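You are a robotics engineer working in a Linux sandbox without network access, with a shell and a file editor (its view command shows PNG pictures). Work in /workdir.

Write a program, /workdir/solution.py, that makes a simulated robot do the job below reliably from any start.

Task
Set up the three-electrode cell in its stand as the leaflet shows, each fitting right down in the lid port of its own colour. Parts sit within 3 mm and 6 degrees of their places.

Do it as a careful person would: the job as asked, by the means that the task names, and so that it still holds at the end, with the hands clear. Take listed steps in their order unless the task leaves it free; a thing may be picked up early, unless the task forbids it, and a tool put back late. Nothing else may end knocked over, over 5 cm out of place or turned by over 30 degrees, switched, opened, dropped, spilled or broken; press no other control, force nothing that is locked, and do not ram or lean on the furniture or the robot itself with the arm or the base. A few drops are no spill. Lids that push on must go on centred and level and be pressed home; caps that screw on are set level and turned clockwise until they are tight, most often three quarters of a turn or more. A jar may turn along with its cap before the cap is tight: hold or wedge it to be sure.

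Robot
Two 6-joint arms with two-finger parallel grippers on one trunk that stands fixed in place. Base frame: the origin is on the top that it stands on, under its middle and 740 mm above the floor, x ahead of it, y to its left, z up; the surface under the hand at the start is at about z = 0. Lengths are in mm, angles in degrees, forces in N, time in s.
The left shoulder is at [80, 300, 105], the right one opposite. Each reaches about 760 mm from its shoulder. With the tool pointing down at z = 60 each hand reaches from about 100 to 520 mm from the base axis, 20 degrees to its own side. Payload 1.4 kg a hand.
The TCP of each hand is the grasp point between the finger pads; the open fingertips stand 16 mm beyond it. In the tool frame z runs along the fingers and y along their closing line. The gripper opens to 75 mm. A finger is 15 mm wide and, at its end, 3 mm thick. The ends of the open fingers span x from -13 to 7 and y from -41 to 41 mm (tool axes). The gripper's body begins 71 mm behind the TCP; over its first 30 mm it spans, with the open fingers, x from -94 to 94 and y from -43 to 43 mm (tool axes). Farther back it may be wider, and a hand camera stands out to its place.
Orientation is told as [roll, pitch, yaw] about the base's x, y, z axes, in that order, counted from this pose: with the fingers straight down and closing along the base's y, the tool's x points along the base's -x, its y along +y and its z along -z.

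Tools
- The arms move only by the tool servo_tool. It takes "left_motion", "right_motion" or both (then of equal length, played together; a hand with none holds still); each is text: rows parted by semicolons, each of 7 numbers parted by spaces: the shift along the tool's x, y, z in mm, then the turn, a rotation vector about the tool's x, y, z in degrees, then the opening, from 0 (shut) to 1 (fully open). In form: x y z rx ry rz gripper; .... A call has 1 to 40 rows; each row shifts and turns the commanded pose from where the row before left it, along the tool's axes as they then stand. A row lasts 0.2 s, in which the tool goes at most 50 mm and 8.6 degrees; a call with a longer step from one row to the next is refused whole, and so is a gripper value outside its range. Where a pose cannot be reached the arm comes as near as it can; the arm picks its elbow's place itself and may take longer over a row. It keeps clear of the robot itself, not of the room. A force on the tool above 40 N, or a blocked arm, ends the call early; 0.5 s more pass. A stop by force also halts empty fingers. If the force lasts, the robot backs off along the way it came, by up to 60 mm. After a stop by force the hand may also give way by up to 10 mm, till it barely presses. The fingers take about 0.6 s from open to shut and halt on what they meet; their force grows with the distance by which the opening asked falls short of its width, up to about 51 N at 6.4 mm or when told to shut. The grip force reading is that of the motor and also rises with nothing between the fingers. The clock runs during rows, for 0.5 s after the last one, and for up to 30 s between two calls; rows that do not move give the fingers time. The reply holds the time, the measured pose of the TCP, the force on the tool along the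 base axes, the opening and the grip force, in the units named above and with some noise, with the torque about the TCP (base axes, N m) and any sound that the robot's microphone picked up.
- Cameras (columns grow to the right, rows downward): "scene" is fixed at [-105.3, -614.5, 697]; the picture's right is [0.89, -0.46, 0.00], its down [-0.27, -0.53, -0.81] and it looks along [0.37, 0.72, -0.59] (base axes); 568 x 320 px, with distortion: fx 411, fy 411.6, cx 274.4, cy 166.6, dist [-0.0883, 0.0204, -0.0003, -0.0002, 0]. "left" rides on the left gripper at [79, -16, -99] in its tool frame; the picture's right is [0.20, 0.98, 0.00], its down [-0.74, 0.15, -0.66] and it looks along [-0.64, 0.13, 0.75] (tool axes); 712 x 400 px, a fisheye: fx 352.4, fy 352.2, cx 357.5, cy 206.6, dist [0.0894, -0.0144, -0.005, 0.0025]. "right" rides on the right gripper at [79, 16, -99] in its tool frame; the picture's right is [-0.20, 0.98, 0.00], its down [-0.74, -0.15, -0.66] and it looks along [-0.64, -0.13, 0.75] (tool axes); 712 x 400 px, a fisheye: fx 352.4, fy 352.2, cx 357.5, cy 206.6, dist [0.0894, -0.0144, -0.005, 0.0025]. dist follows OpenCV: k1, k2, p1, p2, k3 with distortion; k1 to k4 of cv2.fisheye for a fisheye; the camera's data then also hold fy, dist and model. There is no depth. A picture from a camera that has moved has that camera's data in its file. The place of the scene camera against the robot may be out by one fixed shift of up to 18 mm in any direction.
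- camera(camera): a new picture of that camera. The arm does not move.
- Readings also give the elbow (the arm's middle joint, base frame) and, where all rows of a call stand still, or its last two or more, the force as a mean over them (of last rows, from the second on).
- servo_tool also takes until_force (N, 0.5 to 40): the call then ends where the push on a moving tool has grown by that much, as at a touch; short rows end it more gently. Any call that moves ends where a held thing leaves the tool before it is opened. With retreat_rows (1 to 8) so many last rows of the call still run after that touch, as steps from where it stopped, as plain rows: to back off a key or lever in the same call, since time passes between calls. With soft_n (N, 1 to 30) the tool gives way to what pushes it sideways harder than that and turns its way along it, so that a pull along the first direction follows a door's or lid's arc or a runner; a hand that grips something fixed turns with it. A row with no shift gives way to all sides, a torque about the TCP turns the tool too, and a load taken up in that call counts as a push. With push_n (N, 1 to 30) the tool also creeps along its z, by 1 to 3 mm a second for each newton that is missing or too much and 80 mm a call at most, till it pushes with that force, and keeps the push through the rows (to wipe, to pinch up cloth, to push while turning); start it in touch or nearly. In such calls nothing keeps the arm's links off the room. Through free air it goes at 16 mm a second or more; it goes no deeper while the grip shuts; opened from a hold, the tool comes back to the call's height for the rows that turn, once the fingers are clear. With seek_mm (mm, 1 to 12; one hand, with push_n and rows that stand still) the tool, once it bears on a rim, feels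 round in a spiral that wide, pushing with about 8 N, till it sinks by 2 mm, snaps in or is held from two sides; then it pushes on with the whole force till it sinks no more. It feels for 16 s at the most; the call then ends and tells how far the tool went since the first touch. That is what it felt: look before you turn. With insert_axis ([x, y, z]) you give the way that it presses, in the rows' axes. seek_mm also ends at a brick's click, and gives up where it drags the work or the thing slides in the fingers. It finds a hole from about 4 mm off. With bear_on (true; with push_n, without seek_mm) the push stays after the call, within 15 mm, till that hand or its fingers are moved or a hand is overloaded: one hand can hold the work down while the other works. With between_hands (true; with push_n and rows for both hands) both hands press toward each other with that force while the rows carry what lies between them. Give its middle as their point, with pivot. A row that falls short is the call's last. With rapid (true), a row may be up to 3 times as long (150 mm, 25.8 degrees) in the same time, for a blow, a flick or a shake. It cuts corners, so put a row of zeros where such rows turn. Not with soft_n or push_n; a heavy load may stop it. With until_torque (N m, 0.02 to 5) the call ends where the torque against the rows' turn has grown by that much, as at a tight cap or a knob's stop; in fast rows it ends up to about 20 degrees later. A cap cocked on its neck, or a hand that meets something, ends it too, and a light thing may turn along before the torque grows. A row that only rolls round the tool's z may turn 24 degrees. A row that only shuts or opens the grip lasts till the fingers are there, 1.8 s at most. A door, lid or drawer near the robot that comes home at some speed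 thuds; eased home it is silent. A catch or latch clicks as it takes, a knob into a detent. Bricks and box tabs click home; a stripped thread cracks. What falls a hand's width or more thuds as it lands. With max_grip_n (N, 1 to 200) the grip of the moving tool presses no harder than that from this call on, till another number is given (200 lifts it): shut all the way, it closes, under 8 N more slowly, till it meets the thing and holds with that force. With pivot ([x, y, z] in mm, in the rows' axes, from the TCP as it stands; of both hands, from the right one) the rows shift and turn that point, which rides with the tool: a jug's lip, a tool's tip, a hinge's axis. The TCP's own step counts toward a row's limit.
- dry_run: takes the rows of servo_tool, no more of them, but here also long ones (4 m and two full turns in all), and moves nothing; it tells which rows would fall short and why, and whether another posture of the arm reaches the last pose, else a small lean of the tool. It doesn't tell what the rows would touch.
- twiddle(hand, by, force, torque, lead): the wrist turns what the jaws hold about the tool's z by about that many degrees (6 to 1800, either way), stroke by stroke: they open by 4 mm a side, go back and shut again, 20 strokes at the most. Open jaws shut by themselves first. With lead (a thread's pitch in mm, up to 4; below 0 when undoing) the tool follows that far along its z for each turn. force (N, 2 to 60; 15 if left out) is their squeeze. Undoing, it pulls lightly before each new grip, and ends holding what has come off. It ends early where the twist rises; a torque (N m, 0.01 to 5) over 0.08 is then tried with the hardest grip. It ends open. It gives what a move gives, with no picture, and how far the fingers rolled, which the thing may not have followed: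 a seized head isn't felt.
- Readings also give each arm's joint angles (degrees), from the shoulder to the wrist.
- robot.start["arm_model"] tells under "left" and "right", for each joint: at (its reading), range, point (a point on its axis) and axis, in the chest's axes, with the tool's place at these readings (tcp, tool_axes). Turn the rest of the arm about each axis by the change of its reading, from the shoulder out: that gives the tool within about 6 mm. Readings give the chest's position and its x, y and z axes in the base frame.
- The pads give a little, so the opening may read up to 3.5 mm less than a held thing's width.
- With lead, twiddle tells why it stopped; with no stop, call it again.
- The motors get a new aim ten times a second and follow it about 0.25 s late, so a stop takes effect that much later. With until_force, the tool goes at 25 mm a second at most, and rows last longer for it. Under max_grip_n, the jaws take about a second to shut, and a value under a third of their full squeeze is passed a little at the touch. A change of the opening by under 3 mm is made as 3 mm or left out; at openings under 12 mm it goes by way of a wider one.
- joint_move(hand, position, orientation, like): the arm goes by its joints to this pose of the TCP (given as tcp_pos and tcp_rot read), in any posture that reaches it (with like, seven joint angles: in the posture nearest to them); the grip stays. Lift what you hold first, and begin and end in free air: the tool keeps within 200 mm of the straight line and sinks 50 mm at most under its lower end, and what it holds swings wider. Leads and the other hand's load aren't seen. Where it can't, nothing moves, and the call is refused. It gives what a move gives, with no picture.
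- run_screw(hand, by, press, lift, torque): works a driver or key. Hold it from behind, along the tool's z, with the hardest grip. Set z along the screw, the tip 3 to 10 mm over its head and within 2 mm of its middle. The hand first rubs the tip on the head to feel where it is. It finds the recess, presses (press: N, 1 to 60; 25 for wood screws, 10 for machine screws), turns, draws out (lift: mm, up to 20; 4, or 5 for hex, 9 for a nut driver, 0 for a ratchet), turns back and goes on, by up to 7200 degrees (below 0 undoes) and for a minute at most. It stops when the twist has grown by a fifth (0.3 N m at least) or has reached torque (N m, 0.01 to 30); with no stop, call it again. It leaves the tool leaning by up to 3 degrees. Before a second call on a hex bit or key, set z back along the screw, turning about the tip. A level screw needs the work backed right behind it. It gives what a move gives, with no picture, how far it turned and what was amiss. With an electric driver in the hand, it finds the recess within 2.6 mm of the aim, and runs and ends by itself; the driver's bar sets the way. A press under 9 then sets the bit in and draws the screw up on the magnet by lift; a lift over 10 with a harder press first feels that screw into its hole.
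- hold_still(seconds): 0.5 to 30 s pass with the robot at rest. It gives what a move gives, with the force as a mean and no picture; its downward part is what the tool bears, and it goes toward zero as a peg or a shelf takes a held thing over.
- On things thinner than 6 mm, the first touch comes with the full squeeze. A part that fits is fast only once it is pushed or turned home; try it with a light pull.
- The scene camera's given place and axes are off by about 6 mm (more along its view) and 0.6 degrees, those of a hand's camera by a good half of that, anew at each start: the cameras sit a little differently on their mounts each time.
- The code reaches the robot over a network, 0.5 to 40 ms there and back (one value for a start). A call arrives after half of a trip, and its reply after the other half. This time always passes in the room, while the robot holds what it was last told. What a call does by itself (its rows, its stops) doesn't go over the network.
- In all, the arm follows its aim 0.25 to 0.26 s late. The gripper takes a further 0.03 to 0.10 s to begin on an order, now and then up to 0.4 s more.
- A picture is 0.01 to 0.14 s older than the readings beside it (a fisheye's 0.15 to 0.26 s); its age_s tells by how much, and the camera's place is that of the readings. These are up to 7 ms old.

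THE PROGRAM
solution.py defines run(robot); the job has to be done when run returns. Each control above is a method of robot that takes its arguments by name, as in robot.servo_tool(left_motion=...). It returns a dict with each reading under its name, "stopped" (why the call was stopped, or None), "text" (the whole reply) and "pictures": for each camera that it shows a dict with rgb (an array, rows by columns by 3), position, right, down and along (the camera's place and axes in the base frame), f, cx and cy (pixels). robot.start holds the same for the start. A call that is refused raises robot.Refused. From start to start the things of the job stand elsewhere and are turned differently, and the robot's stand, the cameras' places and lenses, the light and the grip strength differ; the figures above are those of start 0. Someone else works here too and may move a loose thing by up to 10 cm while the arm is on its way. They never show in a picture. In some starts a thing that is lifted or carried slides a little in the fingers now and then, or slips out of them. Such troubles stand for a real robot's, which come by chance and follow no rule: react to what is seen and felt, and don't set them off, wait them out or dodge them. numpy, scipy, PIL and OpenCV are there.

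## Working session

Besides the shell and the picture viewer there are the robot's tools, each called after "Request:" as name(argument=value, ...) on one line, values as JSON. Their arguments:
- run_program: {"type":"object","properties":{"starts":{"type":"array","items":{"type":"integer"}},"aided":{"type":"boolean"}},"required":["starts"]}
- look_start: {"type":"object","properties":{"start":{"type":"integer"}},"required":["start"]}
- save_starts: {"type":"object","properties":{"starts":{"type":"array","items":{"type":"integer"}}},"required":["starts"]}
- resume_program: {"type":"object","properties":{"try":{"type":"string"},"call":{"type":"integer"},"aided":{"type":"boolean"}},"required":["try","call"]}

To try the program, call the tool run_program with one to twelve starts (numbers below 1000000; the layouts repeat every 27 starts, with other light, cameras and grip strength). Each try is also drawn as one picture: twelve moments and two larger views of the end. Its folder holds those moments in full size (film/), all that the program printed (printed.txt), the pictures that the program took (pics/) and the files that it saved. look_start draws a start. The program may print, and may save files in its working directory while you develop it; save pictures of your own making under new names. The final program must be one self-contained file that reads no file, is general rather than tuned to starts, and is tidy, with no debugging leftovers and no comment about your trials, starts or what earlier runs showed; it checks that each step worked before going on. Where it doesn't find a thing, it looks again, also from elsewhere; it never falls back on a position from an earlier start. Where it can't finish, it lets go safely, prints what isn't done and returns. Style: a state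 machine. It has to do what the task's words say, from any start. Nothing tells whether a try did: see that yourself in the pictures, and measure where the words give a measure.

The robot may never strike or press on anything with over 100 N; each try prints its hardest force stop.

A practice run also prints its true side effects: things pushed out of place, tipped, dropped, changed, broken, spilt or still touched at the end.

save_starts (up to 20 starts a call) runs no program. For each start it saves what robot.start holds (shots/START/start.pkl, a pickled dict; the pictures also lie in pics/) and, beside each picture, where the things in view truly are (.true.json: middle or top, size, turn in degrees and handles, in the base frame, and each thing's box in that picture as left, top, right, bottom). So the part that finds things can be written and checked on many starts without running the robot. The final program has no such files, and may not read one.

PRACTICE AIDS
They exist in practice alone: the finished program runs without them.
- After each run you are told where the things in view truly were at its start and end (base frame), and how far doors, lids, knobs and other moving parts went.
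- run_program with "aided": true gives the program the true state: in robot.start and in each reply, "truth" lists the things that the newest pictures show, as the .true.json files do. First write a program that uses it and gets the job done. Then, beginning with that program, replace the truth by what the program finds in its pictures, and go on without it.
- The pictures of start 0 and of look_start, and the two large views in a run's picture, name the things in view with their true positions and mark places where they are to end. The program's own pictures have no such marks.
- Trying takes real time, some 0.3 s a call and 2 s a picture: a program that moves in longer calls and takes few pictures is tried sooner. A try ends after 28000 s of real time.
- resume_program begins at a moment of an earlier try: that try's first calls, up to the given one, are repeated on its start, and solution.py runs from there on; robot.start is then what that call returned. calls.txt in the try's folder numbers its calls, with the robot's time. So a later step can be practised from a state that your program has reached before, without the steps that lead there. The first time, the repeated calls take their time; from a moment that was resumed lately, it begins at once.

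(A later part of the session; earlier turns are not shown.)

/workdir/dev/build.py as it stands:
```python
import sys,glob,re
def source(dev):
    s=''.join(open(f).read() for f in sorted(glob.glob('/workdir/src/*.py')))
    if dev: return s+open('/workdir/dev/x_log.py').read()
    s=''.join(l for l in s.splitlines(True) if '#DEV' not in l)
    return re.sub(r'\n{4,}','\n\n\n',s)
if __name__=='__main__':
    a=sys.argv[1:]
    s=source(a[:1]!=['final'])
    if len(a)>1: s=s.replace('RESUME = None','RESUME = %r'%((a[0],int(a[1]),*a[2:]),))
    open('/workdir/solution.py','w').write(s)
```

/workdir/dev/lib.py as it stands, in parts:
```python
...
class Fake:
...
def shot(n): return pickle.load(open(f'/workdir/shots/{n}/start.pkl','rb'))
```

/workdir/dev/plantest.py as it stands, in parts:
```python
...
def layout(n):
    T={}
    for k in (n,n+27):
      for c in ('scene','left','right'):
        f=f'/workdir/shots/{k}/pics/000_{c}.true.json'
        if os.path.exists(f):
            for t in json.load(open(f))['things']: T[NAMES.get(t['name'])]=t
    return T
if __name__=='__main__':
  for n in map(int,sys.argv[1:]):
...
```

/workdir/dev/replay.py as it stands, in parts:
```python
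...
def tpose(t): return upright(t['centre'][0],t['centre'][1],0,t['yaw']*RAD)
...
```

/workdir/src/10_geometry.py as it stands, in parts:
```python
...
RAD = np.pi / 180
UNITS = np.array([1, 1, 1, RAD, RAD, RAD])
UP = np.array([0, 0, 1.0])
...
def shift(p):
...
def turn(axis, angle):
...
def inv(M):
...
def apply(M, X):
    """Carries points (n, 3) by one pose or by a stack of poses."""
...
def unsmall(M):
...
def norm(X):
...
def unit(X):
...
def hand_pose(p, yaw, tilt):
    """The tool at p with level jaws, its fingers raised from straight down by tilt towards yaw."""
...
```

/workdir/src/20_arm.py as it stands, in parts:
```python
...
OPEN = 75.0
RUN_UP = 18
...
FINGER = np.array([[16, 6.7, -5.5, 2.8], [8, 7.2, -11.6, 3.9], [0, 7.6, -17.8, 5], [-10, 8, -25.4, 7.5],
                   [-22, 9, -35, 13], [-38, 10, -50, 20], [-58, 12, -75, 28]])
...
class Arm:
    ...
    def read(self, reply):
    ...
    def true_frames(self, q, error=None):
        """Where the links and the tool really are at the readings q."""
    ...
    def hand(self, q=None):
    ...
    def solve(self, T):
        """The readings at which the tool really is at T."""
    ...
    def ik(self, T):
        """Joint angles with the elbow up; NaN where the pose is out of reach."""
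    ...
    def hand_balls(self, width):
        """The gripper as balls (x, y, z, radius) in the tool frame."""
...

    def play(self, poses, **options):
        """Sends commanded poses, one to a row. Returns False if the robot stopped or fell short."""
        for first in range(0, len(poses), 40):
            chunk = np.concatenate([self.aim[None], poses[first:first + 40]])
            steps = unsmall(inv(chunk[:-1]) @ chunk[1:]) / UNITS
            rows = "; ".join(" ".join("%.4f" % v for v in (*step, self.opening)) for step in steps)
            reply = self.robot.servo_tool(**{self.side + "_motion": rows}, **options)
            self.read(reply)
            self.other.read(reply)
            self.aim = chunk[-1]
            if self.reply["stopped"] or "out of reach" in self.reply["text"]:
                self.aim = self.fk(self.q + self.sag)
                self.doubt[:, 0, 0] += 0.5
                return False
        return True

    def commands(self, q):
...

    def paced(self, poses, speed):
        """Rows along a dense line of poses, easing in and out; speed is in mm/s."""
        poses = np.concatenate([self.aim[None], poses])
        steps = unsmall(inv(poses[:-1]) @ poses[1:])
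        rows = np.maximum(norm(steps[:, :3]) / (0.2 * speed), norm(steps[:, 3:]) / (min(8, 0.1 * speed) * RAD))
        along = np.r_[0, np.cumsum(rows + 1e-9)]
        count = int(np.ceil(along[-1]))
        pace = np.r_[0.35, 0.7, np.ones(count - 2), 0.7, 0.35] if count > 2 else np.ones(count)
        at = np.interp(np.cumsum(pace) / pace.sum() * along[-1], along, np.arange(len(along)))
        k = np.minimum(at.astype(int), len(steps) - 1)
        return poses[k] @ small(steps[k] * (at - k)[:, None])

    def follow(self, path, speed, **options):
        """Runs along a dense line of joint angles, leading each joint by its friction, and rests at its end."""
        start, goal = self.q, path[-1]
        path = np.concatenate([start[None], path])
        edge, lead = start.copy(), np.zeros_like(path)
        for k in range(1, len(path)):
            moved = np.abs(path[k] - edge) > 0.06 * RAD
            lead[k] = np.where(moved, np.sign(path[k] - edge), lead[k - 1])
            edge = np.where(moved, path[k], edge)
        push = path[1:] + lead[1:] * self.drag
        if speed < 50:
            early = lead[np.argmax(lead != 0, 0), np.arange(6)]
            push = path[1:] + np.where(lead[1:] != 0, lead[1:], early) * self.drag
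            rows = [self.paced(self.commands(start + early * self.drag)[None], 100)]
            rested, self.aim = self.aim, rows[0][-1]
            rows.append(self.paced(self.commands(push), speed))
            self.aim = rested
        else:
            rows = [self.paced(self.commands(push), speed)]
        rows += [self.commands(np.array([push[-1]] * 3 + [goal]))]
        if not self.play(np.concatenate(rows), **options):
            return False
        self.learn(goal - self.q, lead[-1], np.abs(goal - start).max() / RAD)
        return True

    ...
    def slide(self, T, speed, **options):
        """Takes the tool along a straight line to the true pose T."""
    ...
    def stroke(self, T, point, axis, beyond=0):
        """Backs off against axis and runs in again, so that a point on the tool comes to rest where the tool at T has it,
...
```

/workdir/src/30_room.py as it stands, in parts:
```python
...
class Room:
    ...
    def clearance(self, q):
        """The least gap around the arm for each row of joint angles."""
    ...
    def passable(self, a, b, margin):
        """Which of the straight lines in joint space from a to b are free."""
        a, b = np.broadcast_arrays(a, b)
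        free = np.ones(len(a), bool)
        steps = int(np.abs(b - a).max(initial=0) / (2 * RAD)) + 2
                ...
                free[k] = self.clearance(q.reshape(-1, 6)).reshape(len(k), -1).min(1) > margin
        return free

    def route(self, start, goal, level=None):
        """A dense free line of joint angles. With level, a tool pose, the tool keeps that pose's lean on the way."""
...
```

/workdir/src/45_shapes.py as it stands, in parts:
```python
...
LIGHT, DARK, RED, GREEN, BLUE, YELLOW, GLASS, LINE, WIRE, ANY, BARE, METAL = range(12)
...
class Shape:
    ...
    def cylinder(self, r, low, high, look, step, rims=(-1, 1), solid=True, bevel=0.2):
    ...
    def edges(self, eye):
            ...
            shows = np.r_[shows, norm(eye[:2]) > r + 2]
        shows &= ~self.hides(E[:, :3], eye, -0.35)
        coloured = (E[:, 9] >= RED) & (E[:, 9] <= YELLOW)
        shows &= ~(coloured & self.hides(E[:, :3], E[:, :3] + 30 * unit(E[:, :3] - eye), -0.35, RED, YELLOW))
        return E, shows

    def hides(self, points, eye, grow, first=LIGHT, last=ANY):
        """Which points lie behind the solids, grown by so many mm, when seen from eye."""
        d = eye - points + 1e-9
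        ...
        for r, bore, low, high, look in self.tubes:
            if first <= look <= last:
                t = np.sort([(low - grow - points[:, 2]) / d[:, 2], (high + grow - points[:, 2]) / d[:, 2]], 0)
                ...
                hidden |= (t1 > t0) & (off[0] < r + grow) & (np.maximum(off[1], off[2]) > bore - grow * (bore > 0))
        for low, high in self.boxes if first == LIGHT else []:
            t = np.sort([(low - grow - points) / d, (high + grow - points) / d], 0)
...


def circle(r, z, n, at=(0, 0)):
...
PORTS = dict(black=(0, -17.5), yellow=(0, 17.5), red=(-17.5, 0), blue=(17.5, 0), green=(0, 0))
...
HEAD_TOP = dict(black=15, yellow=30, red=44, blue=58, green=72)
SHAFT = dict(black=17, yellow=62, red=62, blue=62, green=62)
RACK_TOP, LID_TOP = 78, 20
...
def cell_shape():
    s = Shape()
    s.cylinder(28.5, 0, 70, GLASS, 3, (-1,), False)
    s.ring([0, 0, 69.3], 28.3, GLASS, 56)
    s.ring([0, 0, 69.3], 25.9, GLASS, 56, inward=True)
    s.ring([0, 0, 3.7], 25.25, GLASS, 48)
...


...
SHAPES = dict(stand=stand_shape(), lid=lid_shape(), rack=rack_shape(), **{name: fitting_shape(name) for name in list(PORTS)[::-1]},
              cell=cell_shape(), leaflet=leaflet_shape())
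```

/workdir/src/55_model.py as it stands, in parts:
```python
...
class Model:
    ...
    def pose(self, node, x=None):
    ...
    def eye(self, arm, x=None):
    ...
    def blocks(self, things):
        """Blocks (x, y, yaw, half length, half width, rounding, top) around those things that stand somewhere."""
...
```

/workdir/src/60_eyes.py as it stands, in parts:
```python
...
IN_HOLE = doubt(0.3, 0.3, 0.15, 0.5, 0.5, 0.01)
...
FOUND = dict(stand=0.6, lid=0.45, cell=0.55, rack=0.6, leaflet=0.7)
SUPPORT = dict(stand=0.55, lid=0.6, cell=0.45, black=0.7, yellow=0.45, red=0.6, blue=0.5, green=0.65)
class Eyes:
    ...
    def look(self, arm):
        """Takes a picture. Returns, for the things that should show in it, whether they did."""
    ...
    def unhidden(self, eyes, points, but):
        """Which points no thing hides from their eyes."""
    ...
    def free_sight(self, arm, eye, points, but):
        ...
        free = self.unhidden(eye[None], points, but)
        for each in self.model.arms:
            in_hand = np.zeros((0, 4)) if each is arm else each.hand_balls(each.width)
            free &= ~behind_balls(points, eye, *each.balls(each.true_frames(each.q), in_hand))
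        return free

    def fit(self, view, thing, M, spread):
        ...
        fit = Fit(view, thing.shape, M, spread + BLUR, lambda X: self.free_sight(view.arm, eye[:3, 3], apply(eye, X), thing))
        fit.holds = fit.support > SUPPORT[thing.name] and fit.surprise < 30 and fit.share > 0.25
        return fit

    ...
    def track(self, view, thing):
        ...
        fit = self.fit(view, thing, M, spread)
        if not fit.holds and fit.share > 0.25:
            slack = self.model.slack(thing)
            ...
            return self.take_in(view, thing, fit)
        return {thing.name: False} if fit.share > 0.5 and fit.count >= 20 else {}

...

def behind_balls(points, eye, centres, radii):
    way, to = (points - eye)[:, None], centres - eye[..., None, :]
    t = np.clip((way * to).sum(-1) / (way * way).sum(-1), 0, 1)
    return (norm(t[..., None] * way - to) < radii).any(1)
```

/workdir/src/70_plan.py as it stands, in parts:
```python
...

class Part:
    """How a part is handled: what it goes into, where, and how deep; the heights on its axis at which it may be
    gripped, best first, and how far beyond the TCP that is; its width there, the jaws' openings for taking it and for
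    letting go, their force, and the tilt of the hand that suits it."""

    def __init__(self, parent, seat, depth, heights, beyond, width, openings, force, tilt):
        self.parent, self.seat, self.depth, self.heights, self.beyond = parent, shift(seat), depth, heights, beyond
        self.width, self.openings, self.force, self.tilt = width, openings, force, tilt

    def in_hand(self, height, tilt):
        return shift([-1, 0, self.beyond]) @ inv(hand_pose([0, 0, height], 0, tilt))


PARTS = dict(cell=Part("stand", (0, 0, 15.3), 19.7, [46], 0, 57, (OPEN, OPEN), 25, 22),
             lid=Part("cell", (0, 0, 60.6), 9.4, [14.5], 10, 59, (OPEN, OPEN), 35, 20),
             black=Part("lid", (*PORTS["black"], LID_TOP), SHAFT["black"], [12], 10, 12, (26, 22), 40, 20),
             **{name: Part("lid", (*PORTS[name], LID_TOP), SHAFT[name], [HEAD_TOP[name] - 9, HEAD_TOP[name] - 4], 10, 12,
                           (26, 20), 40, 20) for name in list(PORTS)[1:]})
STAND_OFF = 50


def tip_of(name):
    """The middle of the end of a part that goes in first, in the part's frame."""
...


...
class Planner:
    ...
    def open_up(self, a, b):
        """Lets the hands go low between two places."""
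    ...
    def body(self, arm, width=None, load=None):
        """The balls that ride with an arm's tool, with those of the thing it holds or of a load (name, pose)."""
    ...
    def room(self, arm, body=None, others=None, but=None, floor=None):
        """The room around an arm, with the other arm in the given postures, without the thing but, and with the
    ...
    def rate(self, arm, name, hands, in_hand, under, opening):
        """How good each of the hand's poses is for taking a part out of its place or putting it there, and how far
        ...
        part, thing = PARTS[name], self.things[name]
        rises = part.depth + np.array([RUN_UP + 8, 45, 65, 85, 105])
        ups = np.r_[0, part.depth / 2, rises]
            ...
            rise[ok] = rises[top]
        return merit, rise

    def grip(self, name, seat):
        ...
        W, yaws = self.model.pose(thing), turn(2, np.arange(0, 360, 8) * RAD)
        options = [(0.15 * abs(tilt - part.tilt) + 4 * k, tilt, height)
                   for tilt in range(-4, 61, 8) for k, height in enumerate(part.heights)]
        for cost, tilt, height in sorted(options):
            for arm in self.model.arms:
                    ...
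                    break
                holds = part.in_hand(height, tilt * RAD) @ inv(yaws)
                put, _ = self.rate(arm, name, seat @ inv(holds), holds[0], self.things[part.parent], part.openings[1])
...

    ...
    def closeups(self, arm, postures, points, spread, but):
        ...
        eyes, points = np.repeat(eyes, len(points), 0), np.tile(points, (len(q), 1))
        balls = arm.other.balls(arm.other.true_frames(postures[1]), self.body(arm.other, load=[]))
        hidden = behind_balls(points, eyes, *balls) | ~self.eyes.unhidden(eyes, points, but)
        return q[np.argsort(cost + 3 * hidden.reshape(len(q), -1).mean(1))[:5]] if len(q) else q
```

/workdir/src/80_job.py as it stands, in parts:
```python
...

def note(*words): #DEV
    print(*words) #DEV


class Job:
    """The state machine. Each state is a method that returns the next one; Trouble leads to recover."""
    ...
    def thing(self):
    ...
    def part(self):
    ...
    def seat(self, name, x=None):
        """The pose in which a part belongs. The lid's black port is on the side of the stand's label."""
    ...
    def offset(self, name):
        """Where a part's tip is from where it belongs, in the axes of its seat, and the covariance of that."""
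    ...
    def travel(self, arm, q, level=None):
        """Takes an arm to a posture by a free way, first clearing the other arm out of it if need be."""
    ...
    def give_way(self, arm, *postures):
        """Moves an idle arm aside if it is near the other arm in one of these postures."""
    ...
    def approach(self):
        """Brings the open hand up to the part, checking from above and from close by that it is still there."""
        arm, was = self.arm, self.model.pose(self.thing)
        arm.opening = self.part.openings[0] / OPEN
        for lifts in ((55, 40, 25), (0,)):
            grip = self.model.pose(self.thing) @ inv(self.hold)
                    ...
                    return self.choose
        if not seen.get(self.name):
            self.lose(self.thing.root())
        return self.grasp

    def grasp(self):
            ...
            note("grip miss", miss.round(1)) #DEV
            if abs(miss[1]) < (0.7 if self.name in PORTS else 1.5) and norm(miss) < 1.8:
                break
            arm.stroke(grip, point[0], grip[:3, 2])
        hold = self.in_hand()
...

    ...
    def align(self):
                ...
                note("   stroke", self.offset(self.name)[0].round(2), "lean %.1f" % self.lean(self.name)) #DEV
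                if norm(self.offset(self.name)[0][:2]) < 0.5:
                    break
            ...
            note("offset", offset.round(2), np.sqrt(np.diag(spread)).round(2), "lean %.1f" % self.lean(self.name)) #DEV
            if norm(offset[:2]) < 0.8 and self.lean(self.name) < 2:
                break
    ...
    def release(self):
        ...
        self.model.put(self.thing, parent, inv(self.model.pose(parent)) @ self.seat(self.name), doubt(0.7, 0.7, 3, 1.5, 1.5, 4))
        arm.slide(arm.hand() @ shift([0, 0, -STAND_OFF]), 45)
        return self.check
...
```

View /tmp/m.png

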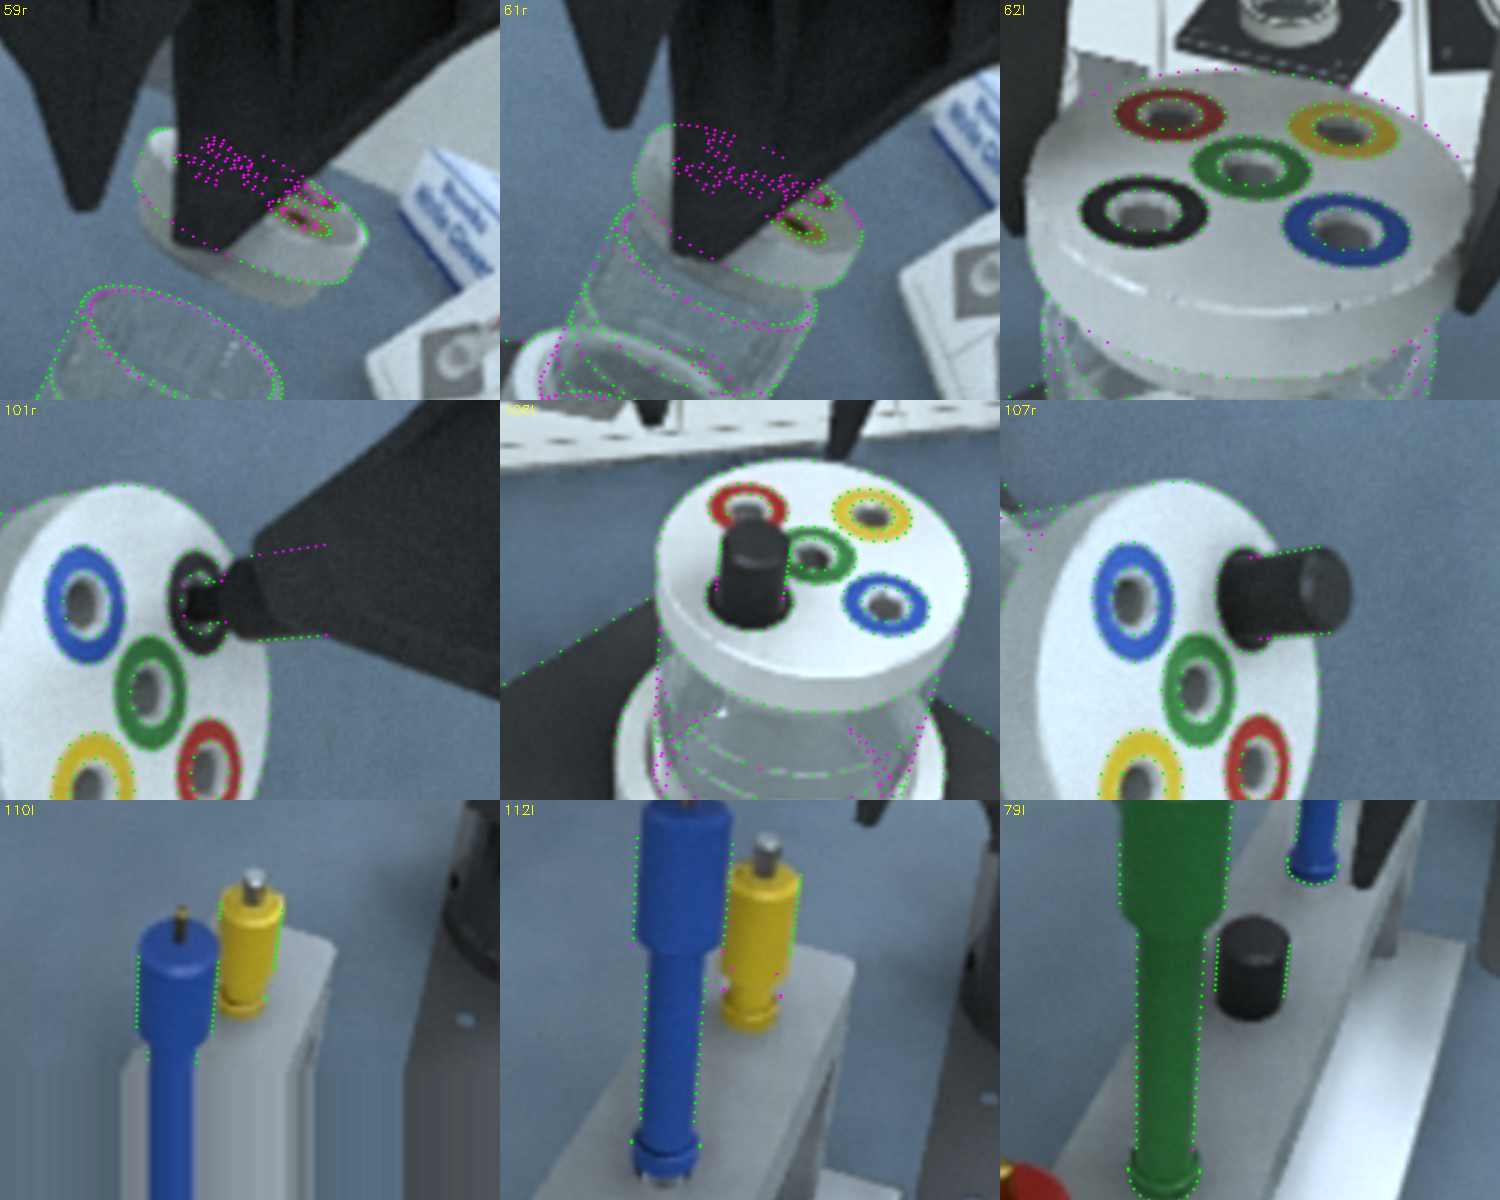

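```bash
cd /workdir; cat > dev/ed.py <<'EOF'
def sub(f,a,b):
    import glob
    f=glob.glob('/workdir/src/%s*'%f)[0] if f[0].isdigit() else '/workdir/'+f
    s=open(f).read(); assert s.count(a)==1,(f,a,s.count(a)); open(f,'w').write(s.replace(a,b))
def between(f,a,b,new):
    import glob
    f=glob.glob('/workdir/src/%s*'%f)[0] if f[0].isdigit() else '/workdir/'+f
    s=open(f).read(); assert s.count(a)==1,(f,a,s.count(a)); i=s.index(a); j=s.index(b,i+1) if b else len(s); open(f,'w').write(s[:i]+new+s[j:])
EOF
cd dev; python3 - <<'EOF'
from ed import *
sub('45','''        shows &= ~self.hides(E[:, :3], eye, -0.35)
''','''        shows &= ~self.hides(E[:, :3], eye, -0.6, range(GLASS))
''')
sub('45','''-0.35, RED, YELLOW))''','''-0.6, range(RED, GLASS)))''')
sub('45','''    def hides(self, points, eye, grow, first=LIGHT, last=ANY):
        """Which points lie behind the solids, grown by so many mm, when seen from eye."""''','''    def hides(self, points, eye, grow, looks=range(BARE)):
        """Which points lie behind the solids of these looks, grown by so many mm, when seen from eye."""''')
sub('45','if first <= look <= last:','if look in looks:')
sub('45','self.boxes if first == LIGHT else []','self.boxes if LIGHT in looks else []')
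sub('45','''    s.cylinder(28.5, 0, 70, GLASS, 3, (-1,), False)
''','''    s.cylinder(28.5, 0, 70, GLASS, 3, (-1,), False)
    s.tubes.append((27.5, 26, 1, 68, GLASS))
''')
sub('20','''    def play(self, poses''','''    def hides(self, q, points, eyes, with_hand=True):
        """Which points the arm at the readings q hides from their eyes."""
        frames = self.true_frames(q)
        balls = self.hand_balls(self.width)
        centres, radii = self.balls(frames, balls[(balls[:, 3] > 8) & with_hand])
        way, to = (points - eyes)[:, None], centres - eyes[:, None]
        t = np.clip((way * to).sum(-1) / (way * way).sum(-1), 0, 1)
        hidden = (norm(t[..., None] * way - to) < radii).any(1)
        x, y, z = apply(inv(frames[-1]), points[:, None] - unit(way) * np.arange(1, 110, 2)[:, None]).T
        near, far, thick = (np.interp(-z, -FINGER[:, 0], FINGER[:, k]) for k in (1, 2, 3))
        inside = (z < 17) & (z > -75) & (x < near + 1) & (x > far - 1) & (np.abs(np.abs(y) - (self.width + thick) / 2 - 1) < thick / 2 + 0.5)
        return hidden | inside.any(0) & with_hand

    def play(self, poses''')
between('60','''        for each in self.model.arms:
            in_hand''','''        return free

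    def fit''','''        for each in self.model.arms:
            free &= ~each.hides(each.q, points, eye[None], each is not arm)
''')
between('60','''

def behind_balls''',None,'')
sub('60','''        fit.holds = fit.support > SUPPORT[thing.name] and fit.surprise < 30 and fit.share > 0.25
''','''        fit.shows = fit.count >= 18 and (thing.name in PORTS or fit.share > 0.25)
        fit.holds = fit.shows and fit.support > SUPPORT[thing.name] and fit.surprise < 30
''')
sub('60','if not fit.holds and fit.share > 0.25:','if fit.shows and not fit.holds:')
sub('60','if fit.share > 0.5 and fit.count >= 20 else {}','if fit.count >= 30 and (thing.name in PORTS or fit.share > 0.5) else {}')
between('70','''        balls = arm.other.balls(arm.other.true_frames(postures[1])''','''        return q[np.argsort(cost + 3''','''        hidden = arm.other.hides(postures[1], points, eyes) | ~self.eyes.unhidden(eyes, points, but)
''')
sub('70','Part("cell", (0, 0, 60.6), 9.4,','Part("cell", (0, 0, 59.9), 9.4,')
sub('70','''STAND_OFF = 50

''','''
''')
sub('70','''def tip_of(name):''','''def stand_off(name):
    """How far the open hand must rise from its grip to be well clear of the part."""
    return SHAPES[name].blocks[-1][-1] - PARTS[name].heights[0] + 38


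def tip_of(name):''')
between('70','''        rises = part.depth + np.array''','''        return merit, rise''','''        rises = max(part.depth + RUN_UP + 8, stand_off(name)) + np.arange(0, 100, 20)
        poses = shift(np.outer(np.r_[0, rises[0] / 2, rises], UP)) @ hands[:, None]
        merit, rise = np.full(len(hands), -np.inf), np.zeros(len(hands))
        ok = arm.spare(arm.ik(poses[:, :3])).min(1) > -3
        q = arm.solve(poses[ok])
        spare = np.minimum.accumulate(arm.spare(q), 1)[:, 2:]
        ok[ok], q, spare = spare[:, 0] > 2, q[spare[:, 0] > 2], spare[spare[:, 0] > 2]
        if ok.any():
            empty = self.room(arm, self.body(arm, opening, []), [], thing, [under])
            laden = self.room(arm, self.body(arm, part.width, [(name, in_hand)]), [], thing)
            clear = np.where(spare > 2, laden.clearance(q[:, 2:].reshape(-1, 6)).reshape(len(q), -1), -99)
            top = np.arange(len(q)), np.argmax(np.minimum(clear, 22), 1)
            gap = np.minimum(empty.clearance(q[:, 0]), np.minimum.accumulate(clear, 1)[top] + 3)
            ease = 0.3 * np.minimum(spare[top], 12) - np.abs(q[:, 0, 4:]) @ [0.04, 0.02] / RAD
            ease -= 0.02 * np.maximum(norm(hands[ok, :3, 3] - arm.base) - 420, 0)
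            if under is thing.parent:
                points = apply(hands[ok] @ in_hand, circle(part.width / 2, part.heights[0] - 4, 4)).reshape(-1, 3)
                eyes = np.repeat((hands[ok] @ arm.mount)[:, :3, 3] + stand_off(name) * UP, 4, 0)
                ease -= 12 * (1 - self.eyes.unhidden(eyes, points, thing).reshape(-1, 4).mean(1))
            merit[ok] = np.where(gap > 1.5, 1.5 * np.minimum(gap, 10) + 0.6 * np.minimum(clear[top], 22) + ease, -np.inf)
            rise[ok] = rises[top[1]]
''')
between('80','''        for lifts in ((55''','''        if not seen.get(self.name):
            self.lose''','''        low = stand_off(self.name)
        high = OVERHEAD - (was @ inv(self.hold))[2, 3]
        for lifts in np.arange(high, low + 25, -15), [low]:
            grip = self.model.pose(self.thing) @ inv(self.hold)
            postures = arm.solve(shift(np.outer(lifts, UP)) @ grip)
            postures = postures[arm.spare(postures) > 1]
            if len(postures):
                self.give_way(arm.other, arm.solve(np.array([grip, shift([0, 0, self.rise]) @ grip])))
                self.travel(arm, postures[0])
                seen = self.eyes.look(arm)
                moved = unsmall(inv(was) @ self.model.pose(self.thing)) / UNITS
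                if norm(moved[:3]) > 12 or (self.name != "cell" and abs(moved[5]) > 8):
                    return self.choose
''')
sub('80','''        arm, was = self.arm, self.model.pose(self.thing)
''','''        arm, was, seen = self.arm, self.model.pose(self.thing), {}
''')
sub('80','''def note(*words): #DEV''','''OVERHEAD = 190


def note(*words): #DEV''')
sub('80','''            if abs(miss[1]) < (0.7 if self.name in PORTS else 1.5) and norm(miss) < 1.8:
                break
            arm.stroke(grip, point[0], grip[:3, 2])''','''            if abs(miss[1]) < (0.9 if self.name in PORTS else 1.5) and norm(miss) < 2.2:
                break
            arm.stroke(grip, point[0], -UP)''')
sub('80','arm.slide(arm.hand() @ shift([0, 0, -STAND_OFF]), 45)','arm.slide(shift(stand_off(self.name) * UP) @ arm.hand(), 45)')
sub('80','if norm(self.offset(self.name)[0][:2]) < 0.5:','if norm(self.offset(self.name)[0][:2]) < (0.85 if self.name == "cell" else 0.55):')
sub('80','if norm(offset[:2]) < 0.8 and','if norm(offset[:2]) < (1.1 if self.name == "cell" else 0.8) and')
sub('20','''    def paced(self, poses, speed):
        """Rows along a dense line of poses, easing in and out; speed is in mm/s."""''','''    def paced(self, poses, speed, dwell=0):
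        """Rows along a dense line of poses, easing in and out and dwelling so many rows at each; speed is in mm/s."""''')
sub('20','np.cumsum(rows + 1e-9)','np.cumsum(rows + dwell + 1e-9)')
sub('20','''            rows = [self.paced(self.commands(push), speed)]
''','''            ways = unit(np.diff(path, axis=0))
            rows = [self.paced(self.commands(push), speed, 1.5 * norm(np.diff(ways, axis=0, prepend=ways[:1])))]
''')
EOF
export OMP_NUM_THREADS=1; (python3 plantest.py $(seq 0 13) > /tmp/a.txt 2>&1 & python3 plantest.py $(seq 14 26) > /tmp/b.txt 2>&1; wait); cat /tmp/a.txt /tmp/b.txt; python3 -c "
from plantest import *
j=Job(Fake(shot(0))); print(j.arms[0].ends/RAD, j.arms[0].low/RAD,j.arms[0].high/RAD)
for n in range(27):
    T=layout(n); print(n,*['%s %s %.0f'%(k,np.array(T[k]['centre'][:2]).astype(int),T[k]['yaw']) for k in ('stand','lid','rack')])
"
```

```text
0  cel:l20 32/32 lid:l20 29/32 bla:l20 28/32 yel:l28 27/32 red:l28 32/26 blu:l28 31/31 gre:l52 32/18 1s
1  cel:l20 31/32 lid:l20 31/32 bla:l20 23/32 yel:l20 27/32 red:l28 28/32 blu:l20 31/26 gre:l44 32/22 1s
2  cel:l20 31/32 lid:l20 29/30 bla:l20 28/32 yel:l28 27/32 red:l20 32/27 blu:l28 31/30 gre:l44 32/28 0s
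3  cel:l20 32/32 lid:l20 29/30 bla:l12 23/32 yel:l20 27/31 red:l28 26/31 blu:l28 31/30 gre:l44 27/26 1s
4  cel:r20 32/32 lid:r20 32/30 bla:r20 27/32 yel:r20 31/32 red:r28 31/29 blu:r20 31/26 gre:r36^ 32/16 1s
5  cel:r20 32/32 lid:r20 30/32 bla:r20 26/32 yel:r20 27/30 red:r28 31/24 blu:r28 32/30 gre:r44 32/26 1s
6  cel:r20 32/32 lid:r20 30/32 bla:r20 24/32 yel:r20 26/31 red:r28 30/30 blu:r28 32/30 gre:r36 32/27 1s
7  cel:r20 32/32 lid:FAIL bla:r20 23/32 yel:r28 28/32 red:r28 28/31 blu:r28 32/29 gre:r52 31/18 2s
8  cel:r20 32/32 lid:r20 32/32 bla:r20 27/32 yel:r20 30/30 red:r28 29/31 blu:r28 32/30 gre:r44^ 27/18 1s
9  cel:l12 29/32 lid:l20 31/32 bla:l20 28/32 yel:l20 29/30 red:l28 32/28 blu:l28 32/30 gre:l44 32/26 1s
10  cel:r20 31/32 lid:r20 30/32 bla:r20 28/32 yel:r20 31/31 red:r28 32/27 blu:r28 32/31 gre:r36 32/26 1s
11  cel:r28 31/31 lid:r28 29/32 bla:r52 26/32 yel:r20 28/32 red:r28 30/30 blu:r20 31/26 gre:r36 32/17 1s
12  cel:r20 32/32 lid:r20 29/29 bla:r20 28/32 yel:r20 29/31 red:r36 32/26 blu:r28 32/31 gre:r44 32/28 1s
13  cel:l20 32/32 lid:l20 30/32 bla:r20 28/31 yel:r20 31/28 red:l28 31/31 blu:r28 32/25 gre:r44 32/31 1s
14  cel:r20 32/31 lid:r20 32/30 bla:r20 28/32 yel:r20 31/30 red:r28 32/25 blu:r28 32/26 gre:r36 32/13 1s
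15  cel:l20 32/32 lid:l20 31/32 bla:l20 28/32 yel:r28 30/28 red:l20 32/26 blu:l36 30/30 gre:r52 30/30 1s
16  cel:r20 32/31 lid:r20 32/32 bla:r20 27/32 yel:r20 29/31 red:r36 32/26 blu:r28 32/29 gre:r28^ 32/8 1s
17  cel:r20 32/31 lid:r20 31/32 bla:r20 26/32 yel:r20 28/31 red:r28 30/29 blu:r28 32/29 gre:r36 32/11 1s
18  cel:r20 32/31 lid:r20 29/31 bla:r20 26/32 yel:r20 27/30 red:r28 30/29 blu:r28 32/25 gre:r28 32/19 1s
19  cel:r20 32/32 lid:FAIL bla:r20 27/32 yel:r20 31/31 red:r28 32/30 blu:r20 31/26 gre:r36 32/29 1s
20  cel:l20 32/32 lid:l20 29/31 bla:r52 26/30 yel:r44 30/29 red:l28 31/30 blu:r44 32/28 gre:l44 30/30 1s
21  cel:r20 32/32 lid:r20 30/30 bla:r20 26/32 yel:r20 27/31 red:r20 28/29 blu:r28 32/31 gre:r44^ 32/19 1s
22  cel:l20 30/32 lid:l20 29/30 bla:l12 23/32 yel:l20 27/32 red:l36 30/26 blu:l28 32/31 gre:l52 32/21 1s
23  cel:r20 32/32 lid:r20 29/31 bla:r20 28/32 yel:r20 31/31 red:r28 28/25 blu:r28 32/29 gre:r36^ 29/11 1s
24  cel:r20 32/32 lid:r20 29/31 bla:r20 25/32 yel:r28 28/32 red:r28 30/28 blu:r28 32/30 gre:r36 32/27 1s
25  cel:r20 32/32 lid:r4 28/30 bla:r20 24/32 yel:r20 27/31 red:r28 29/30 blu:r28 32/30 gre:r44 30/28 1s
26  cel:l20 32/32 lid:l20 29/32 bla:l20 26/32 yel:l20 30/32 red:l28 29/32 blu:l28 32/31 gre:l44 31/21 1s
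[[-173.  -88.    2.  -88.  -88. -118.]
 [ 148.  118.  175.   88.   88.  118.]] [-115.  -50.   32.  -88.  -88. -118.] [115. 118. 175.  88.  88. 118.]
0 stand [293 167] -149 lid [352 427] 163 rack [137 -91] -93
1 stand [353 225] 118 lid [511 386] 138 rack [217  51] -152
2 stand [230 159] 130 lid [366 405] -14 rack [143 -88] -71
3 stand [285 345] 163 lid [456 440] -57 rack [159 166] -142
4 stand [ 331 -220] -84 lid [175 -35] 12 rack [ 247 -461] -72
5 stand [ 263 -325] 22 lid [241 -48] 8 rack [ 244 -572] -111
6 stand [ 303 -306] 170 lid [333 -32] 141 rack [ 242 -563] -128
7 stand [ 248 -237] 152 lid [490 -58] 36 rack [ 263 -487] -122
8 stand [ 253 -212] 144 lid [170 -62] -178 rack [ 181 -468] -91
9 stand [236 209] -27 lid [195 533] 35 rack [186 -30] -59
10 stand [ 298 -299] 19 lid [266 -27] -1 rack [ 245 -514] -69
11 stand [ 371 -222] 97 lid [197 -14] -136 rack [ 263 -505] -100
12 stand [ 284 -316] 19 lid [178 -59] -80 rack [ 292 -552] -73
13 stand [134 118] 85 lid [353 397] -122 rack [ 257 -119] -111
14 stand [ 211 -216] -109 lid [152 -31] -108 rack [ 234 -515] -68
15 stand [201 155] 81 lid [273 414] 169 rack [ 174 -115] -77
16 stand [ 250 -317] -114 lid [355 -17] -53 rack [ 209 -545] -104
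17 stand [ 225 -234] -57 lid [313 -67] -12 rack [ 291 -459] -90
18 stand [ 234 -291] 174 lid [ 229 -108] 123 rack [ 251 -538] -111
19 stand [ 281 -223] 19 lid [419  -3] -120 rack [ 299 -462] -64
20 stand [256 186] -44 lid [201 390] 143 rack [ 276 -178] -54
21 stand [ 318 -294] 117 lid [ 133 -101] 72 rack [ 247 -561] -109
22 stand [313 234] -145 lid [499 337] 105 rack [339  81] -130
23 stand [ 250 -259] -103 lid [290 -25] 177 rack [ 146 -490] -86
24 stand [ 282 -346] -1 lid [207 -38] -40 rack [ 247 -574] -117
25 stand [ 259 -272] -8 lid [  53 -116] -51 rack [ 199 -487] -122
26 stand [333 274] -62 lid [433 492] 56 rack [183  79] -132
```

```bash
cd /workdir/dev; cat > t1.py <<'EOF'
from plantest import *
def setup(n,upto):
    T=layout(n); j=Job(Fake(shot(n if n!=14 else 41))); m=j.model; j.eyes.label=1
    for k in FOUND:
        if k in T: m.put(j.things[k],None,tpose(T[k])@shift([0,-96*(k=='leaflet'),0]),IN_HOLE)
    for name in PARTS:
        th=j.things[name]
        if name==upto: j.plan.open_up(m.pose(th)[:3,3],j.seat(name)[:3,3]); return j
        p=j.things[PARTS[name].parent]; m.put(th,p,inv(m.pose(p))@j.seat(name),IN_HOLE)
if __name__=='__main__':
  for n,name in ((7,'lid'),(19,'lid'),(16,'green')):
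    j=setup(n,name); part=PARTS[name]; th=j.things[name]; yaws=turn(2,np.arange(0,360,12)*RAD)
    print(n,name)
    for arm in j.arms:
      for h in part.heights:
        for tilt in (4,20,36,52):
            holds=part.in_hand(h,tilt*RAD)@inv(yaws)
            f=lambda a:''.join(' .' if not np.isfinite(v) else '%2d'%max(v,0) for v in a).replace('','')
            put=j.plan.rate(arm,name,j.seat(name)@inv(holds),holds[0],j.things[part.parent],part.openings[1])[0]
            take=j.plan.rate(arm,name,j.model.pose(th)@inv(holds),holds[0],th.parent,part.openings[0])[0]
            if np.isfinite(put).any(): print(arm.side[0],'%2d'%tilt,f(put),'|',f(take) if name=='lid' else '')
EOF
python3 t1.py
```

```text
7 lid
l 36  . . . . . . . . . . .2525 . . . . . . . . . . . . . . . . . |  . . . . . . . . . . . . . . . . . . . . . . . . . . . . . .
l 52  . . . . . . . .2627272828272726 . . . . . . . . . . . . . . |  . . . . . . . . . . . . . . . . . . . . . . . . . . . . . .
r  4  . . . . . . . . .272728282929303031313131313030292928282726 |  . . . . . . . . . . . . . . . . . . . . . . . . . . . . . .
r 20  . . . . . . . . . . .26272829303030313131303030292827 . . . |  . . . . . . . . . . . . . . . . . . . . . . . . . . . . . .
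r 36  . . . . . . . . . . . . .272829292925 . .2329292826 . . . . |  . . . . . . . . . . . . . . . . . . . . . . . . . . . . . .
r 52  . . . . . . . . . . . . . .262827 . . . . .272826 . . . . . |  . . . . . . . . . . . . . . . . . . . . . . . . . . . . . .
19 lid
l 36  . . . . . . . . . . . . . . . . . . . . . .2526 . . . . . . |  . . . . . . . . . . . . . . . . . . . . . . . . . . . . . .
l 52  . . . . . . . . . . . . . . . . . . .262627282828272625 . . |  . . . . . . . . . . . . . . . . . . . . . . . . . . . . . .
r  4 3131313030302929282827 . . . . . . . . .27282829293030313131 |  . . . . . . . . . . . . . . . . . . . . . . . . . . . . . .
r 20 313130303029292726 . . . . . . . . . . . . .2627292930303031 |  . . . . . . . . . . . . . . . . . . . . . . . . . . . . . .
r 36 3131302929282825 . . . . . . . . . . . . . . .25282829293031 |  . . . . . . . . . . . . . . . . . . . . . . . . . . . . . .
r 52  . .28292821 . . . . . . . . . . . . . . . . . .2527282928 . |  . . . . . . . . . . . . . . . . . . . . . . . . . . . . . .
16 green
r 36  . . . . . . . 7 . . . 6 . . . . . . . . . . . . . . . . . . | 
```

```bash
cd /workdir/dev; python3 - <<'EOF'
from t1 import *
for n in range(27):
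    T=layout(n); print(n,T['leaflet']['centre'][:2] if 'leaflet' in T else None, T['leaflet']['yaw'] if 'leaflet' in T else '',end='; ')
print()
for n in (16,14,0):
  j=setup(n,'green'); name='green'; part=PARTS[name]; th=j.things[name]; yaws=turn(2,np.arange(0,360,12)*RAD)
  arm=j.arms[1 if n else 0]
  for h in part.heights:
    for tilt in (20,28,36,44,52,60):
        holds=part.in_hand(h,tilt*RAD)@inv(yaws); hands=j.seat(name)@inv(holds)
        f=lambda a:''.join('  .' if v<-50 else '%3d'%min(v,99) for v in a)
        q=arm.solve(hands); q2=arm.solve(shift([0,0,88])@hands)
        room=j.plan.room(arm,j.plan.body(arm,20,[]),[],th,[j.things['lid']])
        c=room.clearance(q); s=arm.spare(q2)
        print(n,h,tilt,f(np.where(s>2,c,-99)))
EOF
```

```text
0 [536.0, 200.0] -90.0; 1 [614.0, 62.0] -149.0; 2 [560.0, 115.0] -96.0; 3 [563.0, 140.0] -131.0; 4 None ; 5 [573.0, -243.0] -79.0; 6 [533.0, -415.0] -99.0; 7 None ; 8 [587.0, -379.0] -93.0; 9 [601.0, 108.0] -110.0; 10 [572.0, -410.0] -71.0; 11 None ; 12 None ; 13 [580.0, 96.0] -108.0; 14 None ; 15 [518.0, 206.0] -83.0; 16 [541.0, -189.0] -89.0; 17 [467.0, -371.0] -92.0; 18 [569.0, -203.0] -72.0; 19 None ; 20 [565.0, 210.0] -94.0; 21 [569.0, -224.0] -91.0; 22 [564.0, 20.0] -137.0; 23 [516.0, -312.0] -90.0; 24 [535.0, -224.0] -91.0; 25 [540.0, -270.0] -78.0; 26 [648.0, 110.0] -120.0; 
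16 63 20   .  .  .  .  .  .  .  .  .  .  .  .  .  .  .  .  .  .  .  .  .  .  .  .  .  .  .  .  .  .
16 63 28   .  .  .  .  .  .  .  . -1 -1  0  .  .  .  .  .  .  .  .  .  .  .  .  .  .  .  .  .  .  .
16 63 36   .  .  .  .  .  .  .  0 -1 -1  0  0  0  .  .  .  .  .  .  .  .  .  .  .  .  .  .  .  .  .
16 63 44   .  .  .  .  .  .  1  0 -1  0  0 -2  0  .  .  .  .  .  .  .  .  .  .  .  .  .  .  .  .  .
16 63 52   .  .  .  .  .  .  0 -1  .  .  . -3 -1  .  .  .  .  .  .  .  .  .  .  .  .  .  .  .  .  .
16 63 60   .  .  .  .  .  .  0  .  .  .  .  . -1  .  .  .  .  .  .  .  .  .  .  .  .  .  .  .  .  .
16 68 20   .  .  .  .  .  .  .  .  .  .  .  .  .  .  .  .  .  .  .  .  .  .  .  .  .  .  .  .  .  .
16 68 28   .  .  .  .  .  .  .  .  1  0  0  .  .  .  .  .  .  .  .  .  .  .  .  .  .  .  .  .  .  .
16 68 36   .  .  .  .  .  .  .  1  1  0  0  1  .  .  .  .  .  .  .  .  .  .  .  .  .  .  .  .  .  .
16 68 44   .  .  .  .  .  .  1  1  0  0  0  1  2  .  .  .  .  .  .  .  .  .  .  .  .  .  .  .  .  .
16 68 52   .  .  .  .  .  .  1  0  .  .  .  0  1  .  .  .  .  .  .  .  .  .  .  .  .  .  .  .  .  .
16 68 60   .  .  .  .  .  .  .  .  .  .  .  .  0  .  .  .  .  .  .  .  .  .  .  .  .  .  .  .  .  .
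14 63 20   .  .  .  .  .  .  .  .  .  .  .  .  .  .  .  .  .  .  .  .  .  .  .  .  .  .  .  .  .  .
14 63 28   .  .  .  .  .  .  .  .  .  .  0  0  1  .  .  .  .  .  .  .  .  .  .  .  .  .  .  .  .  .
14 63 36   .  .  .  .  .  .  .  .  . -1  0  0  0  3  6  .  .  .  .  .  .  .  .  .  .  .  .  .  .  .
14 63 44   .  .  .  .  .  .  .  .  .  0  0  .  .  2  6  .  .  .  .  .  .  .  .  .  .  .  .  .  .  .
14 63 52   .  .  .  .  .  .  .  .  .  0  .  .  .  .  5  .  .  .  .  .  .  .  .  .  .  .  .  .  .  .
14 63 60   .  .  .  .  .  .  .  .  . -1  .  .  .  .  .  .  .  .  .  .  .  .  .  .  .  .  .  .  .  .
14 68 20   .  .  .  .  .  .  .  .  .  .  .  .  .  .  .  .  .  .  .  .  .  .  .  .  .  .  .  .  .  .
14 68 28   .  .  .  .  .  .  .  .  .  .  .  1  3  .  .  .  .  .  .  .  .  .  .  .  .  .  .  .  .  .
14 68 36   .  .  .  .  .  .  .  .  .  0  0  1  4  6  .  .  .  .  .  .  .  .  .  .  .  .  .  .  .  .
14 68 44   .  .  .  .  .  .  .  .  .  0  0  .  .  4  7  .  .  .  .  .  .  .  .  .  .  .  .  .  .  .
14 68 52   .  .  .  .  .  .  .  .  .  0  .  .  .  .  6  .  .  .  .  .  .  .  .  .  .  .  .  .  .  .
14 68 60   .  .  .  .  .  .  .  .  .  0  .  .  .  .  .  .  .  .  .  .  .  .  .  .  .  .  .  .  .  .
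0 63 20   .  .  .  .  .  .  .  .  .  .  .  .  .  .  .  .  .  .  .  .  .  .  .  .  .  .  .  .  .  .
0 63 28   .  .  .  .  .  .  .  0 -1 -1  0  0  1  4  .  .  .  .  .  .  .  .  .  .  .  .  .  .  .  .
0 63 36   .  .  .  .  .  .  1  0 -1 -1  0  0  0  3  6  .  .  .  .  .  .  .  .  .  .  .  .  .  .  .
0 63 44   .  .  .  .  .  .  1  0 -1  0  0 -2  0  2  6  .  .  .  .  .  .  .  .  .  .  .  .  .  .  .
0 63 52   .  .  .  .  .  .  0 -1 -1  0  0 -3 -1  2  5  .  .  .  .  .  .  .  .  .  .  .  .  .  .  .
0 63 60   .  .  .  .  .  .  0 -1 -1 -1 -1 -3 -1  2  3  .  .  .  .  .  .  .  .  .  .  .  .  .  .  .
0 68 20   .  .  .  .  .  .  .  .  .  .  .  .  .  .  .  .  .  .  .  .  .  .  .  .  .  .  .  .  .  .
0 68 28   .  .  .  .  .  .  .  2  1  0  0  1  3  6  .  .  .  .  .  .  .  .  .  .  .  .  .  .  .  .
0 68 36   .  .  .  .  .  .  1  1  1  0  0  1  4  5  .  .  .  .  .  .  .  .  .  .  .  .  .  .  .  .
0 68 44   .  .  .  .  .  .  1  1  0  0  0  1  2  4  7  .  .  .  .  .  .  .  .  .  .  .  .  .  .  .
0 68 52   .  .  .  .  .  .  1  0  0  0  0  0  1  3  6  .  .  .  .  .  .  .  .  .  .  .  .  .  .  .
0 68 60   .  .  .  .  .  .  1  0  0  0  0  0  0  2  6  .  .  .  .  .  .  .  .  .  .  .  .  .  .  .
```

```bash
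cd /workdir/dev; python3 - <<'EOF'
from ed import *
between('70','class Part:','def stand_off','''class Part:
    """How a part is handled: what it goes into, where, and how deep; its grips, best first, each as a height on its
    axis and that point's x and z in the tool frame; its width there, the jaws' openings for taking it and for letting
    go, their force, and the tilt of the hand that suits it."""

    def __init__(self, parent, seat, depth, grips, width, openings, force, tilt):
        self.parent, self.seat, self.depth, self.grips = parent, shift(seat), depth, grips
        self.width, self.openings, self.force, self.tilt = width, openings, force, tilt


PARTS = dict(cell=Part("stand", (0, 0, 15.2), 19.8, [(46, -1, 0)], 57, (OPEN, OPEN), 25, 22),
             lid=Part("cell", (0, 0, 59.9), 9.4, [(14.5, -1, 10)], 59, (OPEN, OPEN), 35, 20),
             black=Part("lid", (*PORTS["black"], LID_TOP), SHAFT["black"], [(10, 1, 11)], 12, (26, 22), 40, 20),
             **{name: Part("lid", (*PORTS[name], LID_TOP), SHAFT[name],
                           [(HEAD_TOP[name] - 9, -1, 10), (HEAD_TOP[name] - 7, 4, 13)], 12, (26, 19), 40, 20)
                for name in list(PORTS)[1:]})


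''')
sub('70','PARTS[name].heights[0] + 38','PARTS[name].grips[0][0] + 38')
sub('70','part.heights[0] - 4','part.grips[0][0] - 4')
sub('70','''        options = [(0.15 * abs(tilt - part.tilt) + 4 * k, tilt, height)
                   for tilt in range(-4, 61, 8) for k, height in enumerate(part.heights)]
        for cost, tilt, height in sorted(options):''','''        options = [(0.15 * abs(tilt - part.tilt) + 4 * k, tilt, *grip)
                   for tilt in range(-4, 61, 8) for k, grip in enumerate(part.grips)]
        for cost, tilt, height, x, z in sorted(options):''')
sub('70','holds = part.in_hand(height, tilt * RAD) @ inv(yaws)','holds = shift([x, 0, z]) @ inv(yaws @ hand_pose([0, 0, height], 0, tilt * RAD))')
sub('dev/plantest.py','PARTS[name].heights[0]','PARTS[name].grips[0][0]')
sub('dev/plantest.py',"    return T\n","    T.setdefault('leaflet',dict(centre=[620,-300],yaw=-90))\n    return T\n")
EOF
python3 plantest.py 4 7 8 11 14 16 17 19 21 23; cd ..; python3 dev/build.py
```

```text
4  cel:r20 32/32 lid:r20 32/30 bla:r20 29/32 yel:r20 31/32 red:r28 31/29 blu:r20 31/26 gre:r36^ 32/19 1s
7  cel:r20 32/32 lid:r20 29/28 bla:r20 25/32 yel:r28 28/32 red:r28 28/31 blu:r28 32/29 gre:r44^ 32/23 1s
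8  cel:r20 32/32 lid:r20 32/32 bla:r20 29/32 yel:r20 30/30 red:r28 29/31 blu:r28 32/30 gre:r44^ 27/21 1s
11  cel:r20 31/32 lid:r20 30/32 bla:r20 28/32 yel:r20 28/32 red:r28 30/29 blu:r20 31/26 gre:r44 32/19 1s
14  cel:r20 32/31 lid:r20 32/30 bla:r20 29/32 yel:r20 31/30 red:r28 32/25 blu:r28 32/26 gre:r36^ 32/20 1s
16  cel:r20 32/31 lid:r20 32/32 bla:r20 28/32 yel:r20 29/31 red:r36 32/26 blu:r28 32/29 gre:r44^ 32/18 1s
17  cel:r20 32/31 lid:r20 31/32 bla:r20 28/32 yel:r20 28/31 red:r28 30/29 blu:r28 32/29 gre:r36 32/11 1s
19  cel:r20 32/32 lid:r20 28/28 bla:r20 29/32 yel:r20 31/31 red:r28 32/30 blu:r20 31/26 gre:r36 32/29 1s
21  cel:r20 32/32 lid:r20 30/30 bla:r20 28/32 yel:r20 27/31 red:r20 28/29 blu:r28 32/31 gre:r44^ 32/22 1s
23  cel:r20 32/32 lid:r20 29/31 bla:r20 29/32 yel:r20 31/31 red:r28 28/25 blu:r28 32/29 gre:r44^ 27/19 1s
```

```bash
cd /workdir; python3 dev/build.py 014_start0 107
```

```text
(no output)
```

Request:
resume_program(try="014_start0", call=107, aided=true)

```text
start 0: the program ran to its end; ended at 600 s after 158 calls; force stops 0; side effects: none; picture: runs/015_start0/film.png
truly, at the start (base frame, mm): cell stand middle [293.0, 167.0, 18.0], turned -149.0 degrees; glass cell middle [370.0, 338.0, 35.0], turned 109.0 degrees; cell lid middle [352.0, 427.0, 10.0], turned 163.0 degrees; port stopper middle [137.0, -91.0, 77.0], turned -93.0 degrees; gas tube middle [134.0, -171.0, 66.0], turned -93.0 degrees; counter electrode middle [141.0, -11.0, 73.0], turned -93.0 degrees; reference electrode middle [136.0, -131.0, 80.0], turned -93.0 degrees; working electrode middle [139.0, -51.0, 87.0], turned -93.0 degrees; leaflet middle [536.0, 200.0, 133.0], turned -90.0 degrees; cap middle [610.0, -310.0, 129.0], turned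 -80.0 degrees; lab bottle middle [610.0, -310.0, 68.0], turned -80.0 degrees; conical flask middle [610.0, -430.0, 73.0], turned -90.0 degrees; electrode holder middle [137.0, -91.0, 39.0], turned -93.0 degrees; box of nitrile gloves middle [610.0, 650.0, 33.0], turned -86.0 degrees
truly, at the end (base frame, mm): cell stand middle [293.0, 167.0, 18.0], turned -149.0 degrees; glass cell middle [293.0, 167.0, 50.0], turned 65.0 degrees; cell lid middle [294.0, 167.0, 85.0], turned -147.0 degrees; port stopper middle [284.0, 182.0, 94.0], turned -32.0 degrees; gas tube middle [303.0, 152.0, 83.0], turned -36.0 degrees; counter electrode middle [309.0, 176.0, 90.0], turned -31.0 degrees; reference electrode middle [279.0, 158.0, 97.0], turned -44.0 degrees; working electrode middle [294.0, 167.0, 104.0], turned -30.0 degrees; electrode holder middle [137.0, -91.0, 39.0], turned -93.0 degrees; leaflet middle [536.0, 200.0, 133.0], turned -90.0 degrees; cap middle [610.0, -310.0, 129.0], turned -80.0 degrees; conical flask middle [610.0, -430.0, 73.0], turned -90.0 degrees; lab bottle middle [610.0, -310.0, 68.0], turned -80.0 degrees
   TRUTH moved 139 cell lid [292.0, 167.0, 85.0] [294.0, 166.0, 85.0] 1
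   TRUTH moved 139 port stopper [282.0, 182.0, 94.0] [284.0, 181.0, 94.0] 1
todo [] calls 158 pics 45 real 524 cpu 53 {'ser': 404, 'cam': 68}
```

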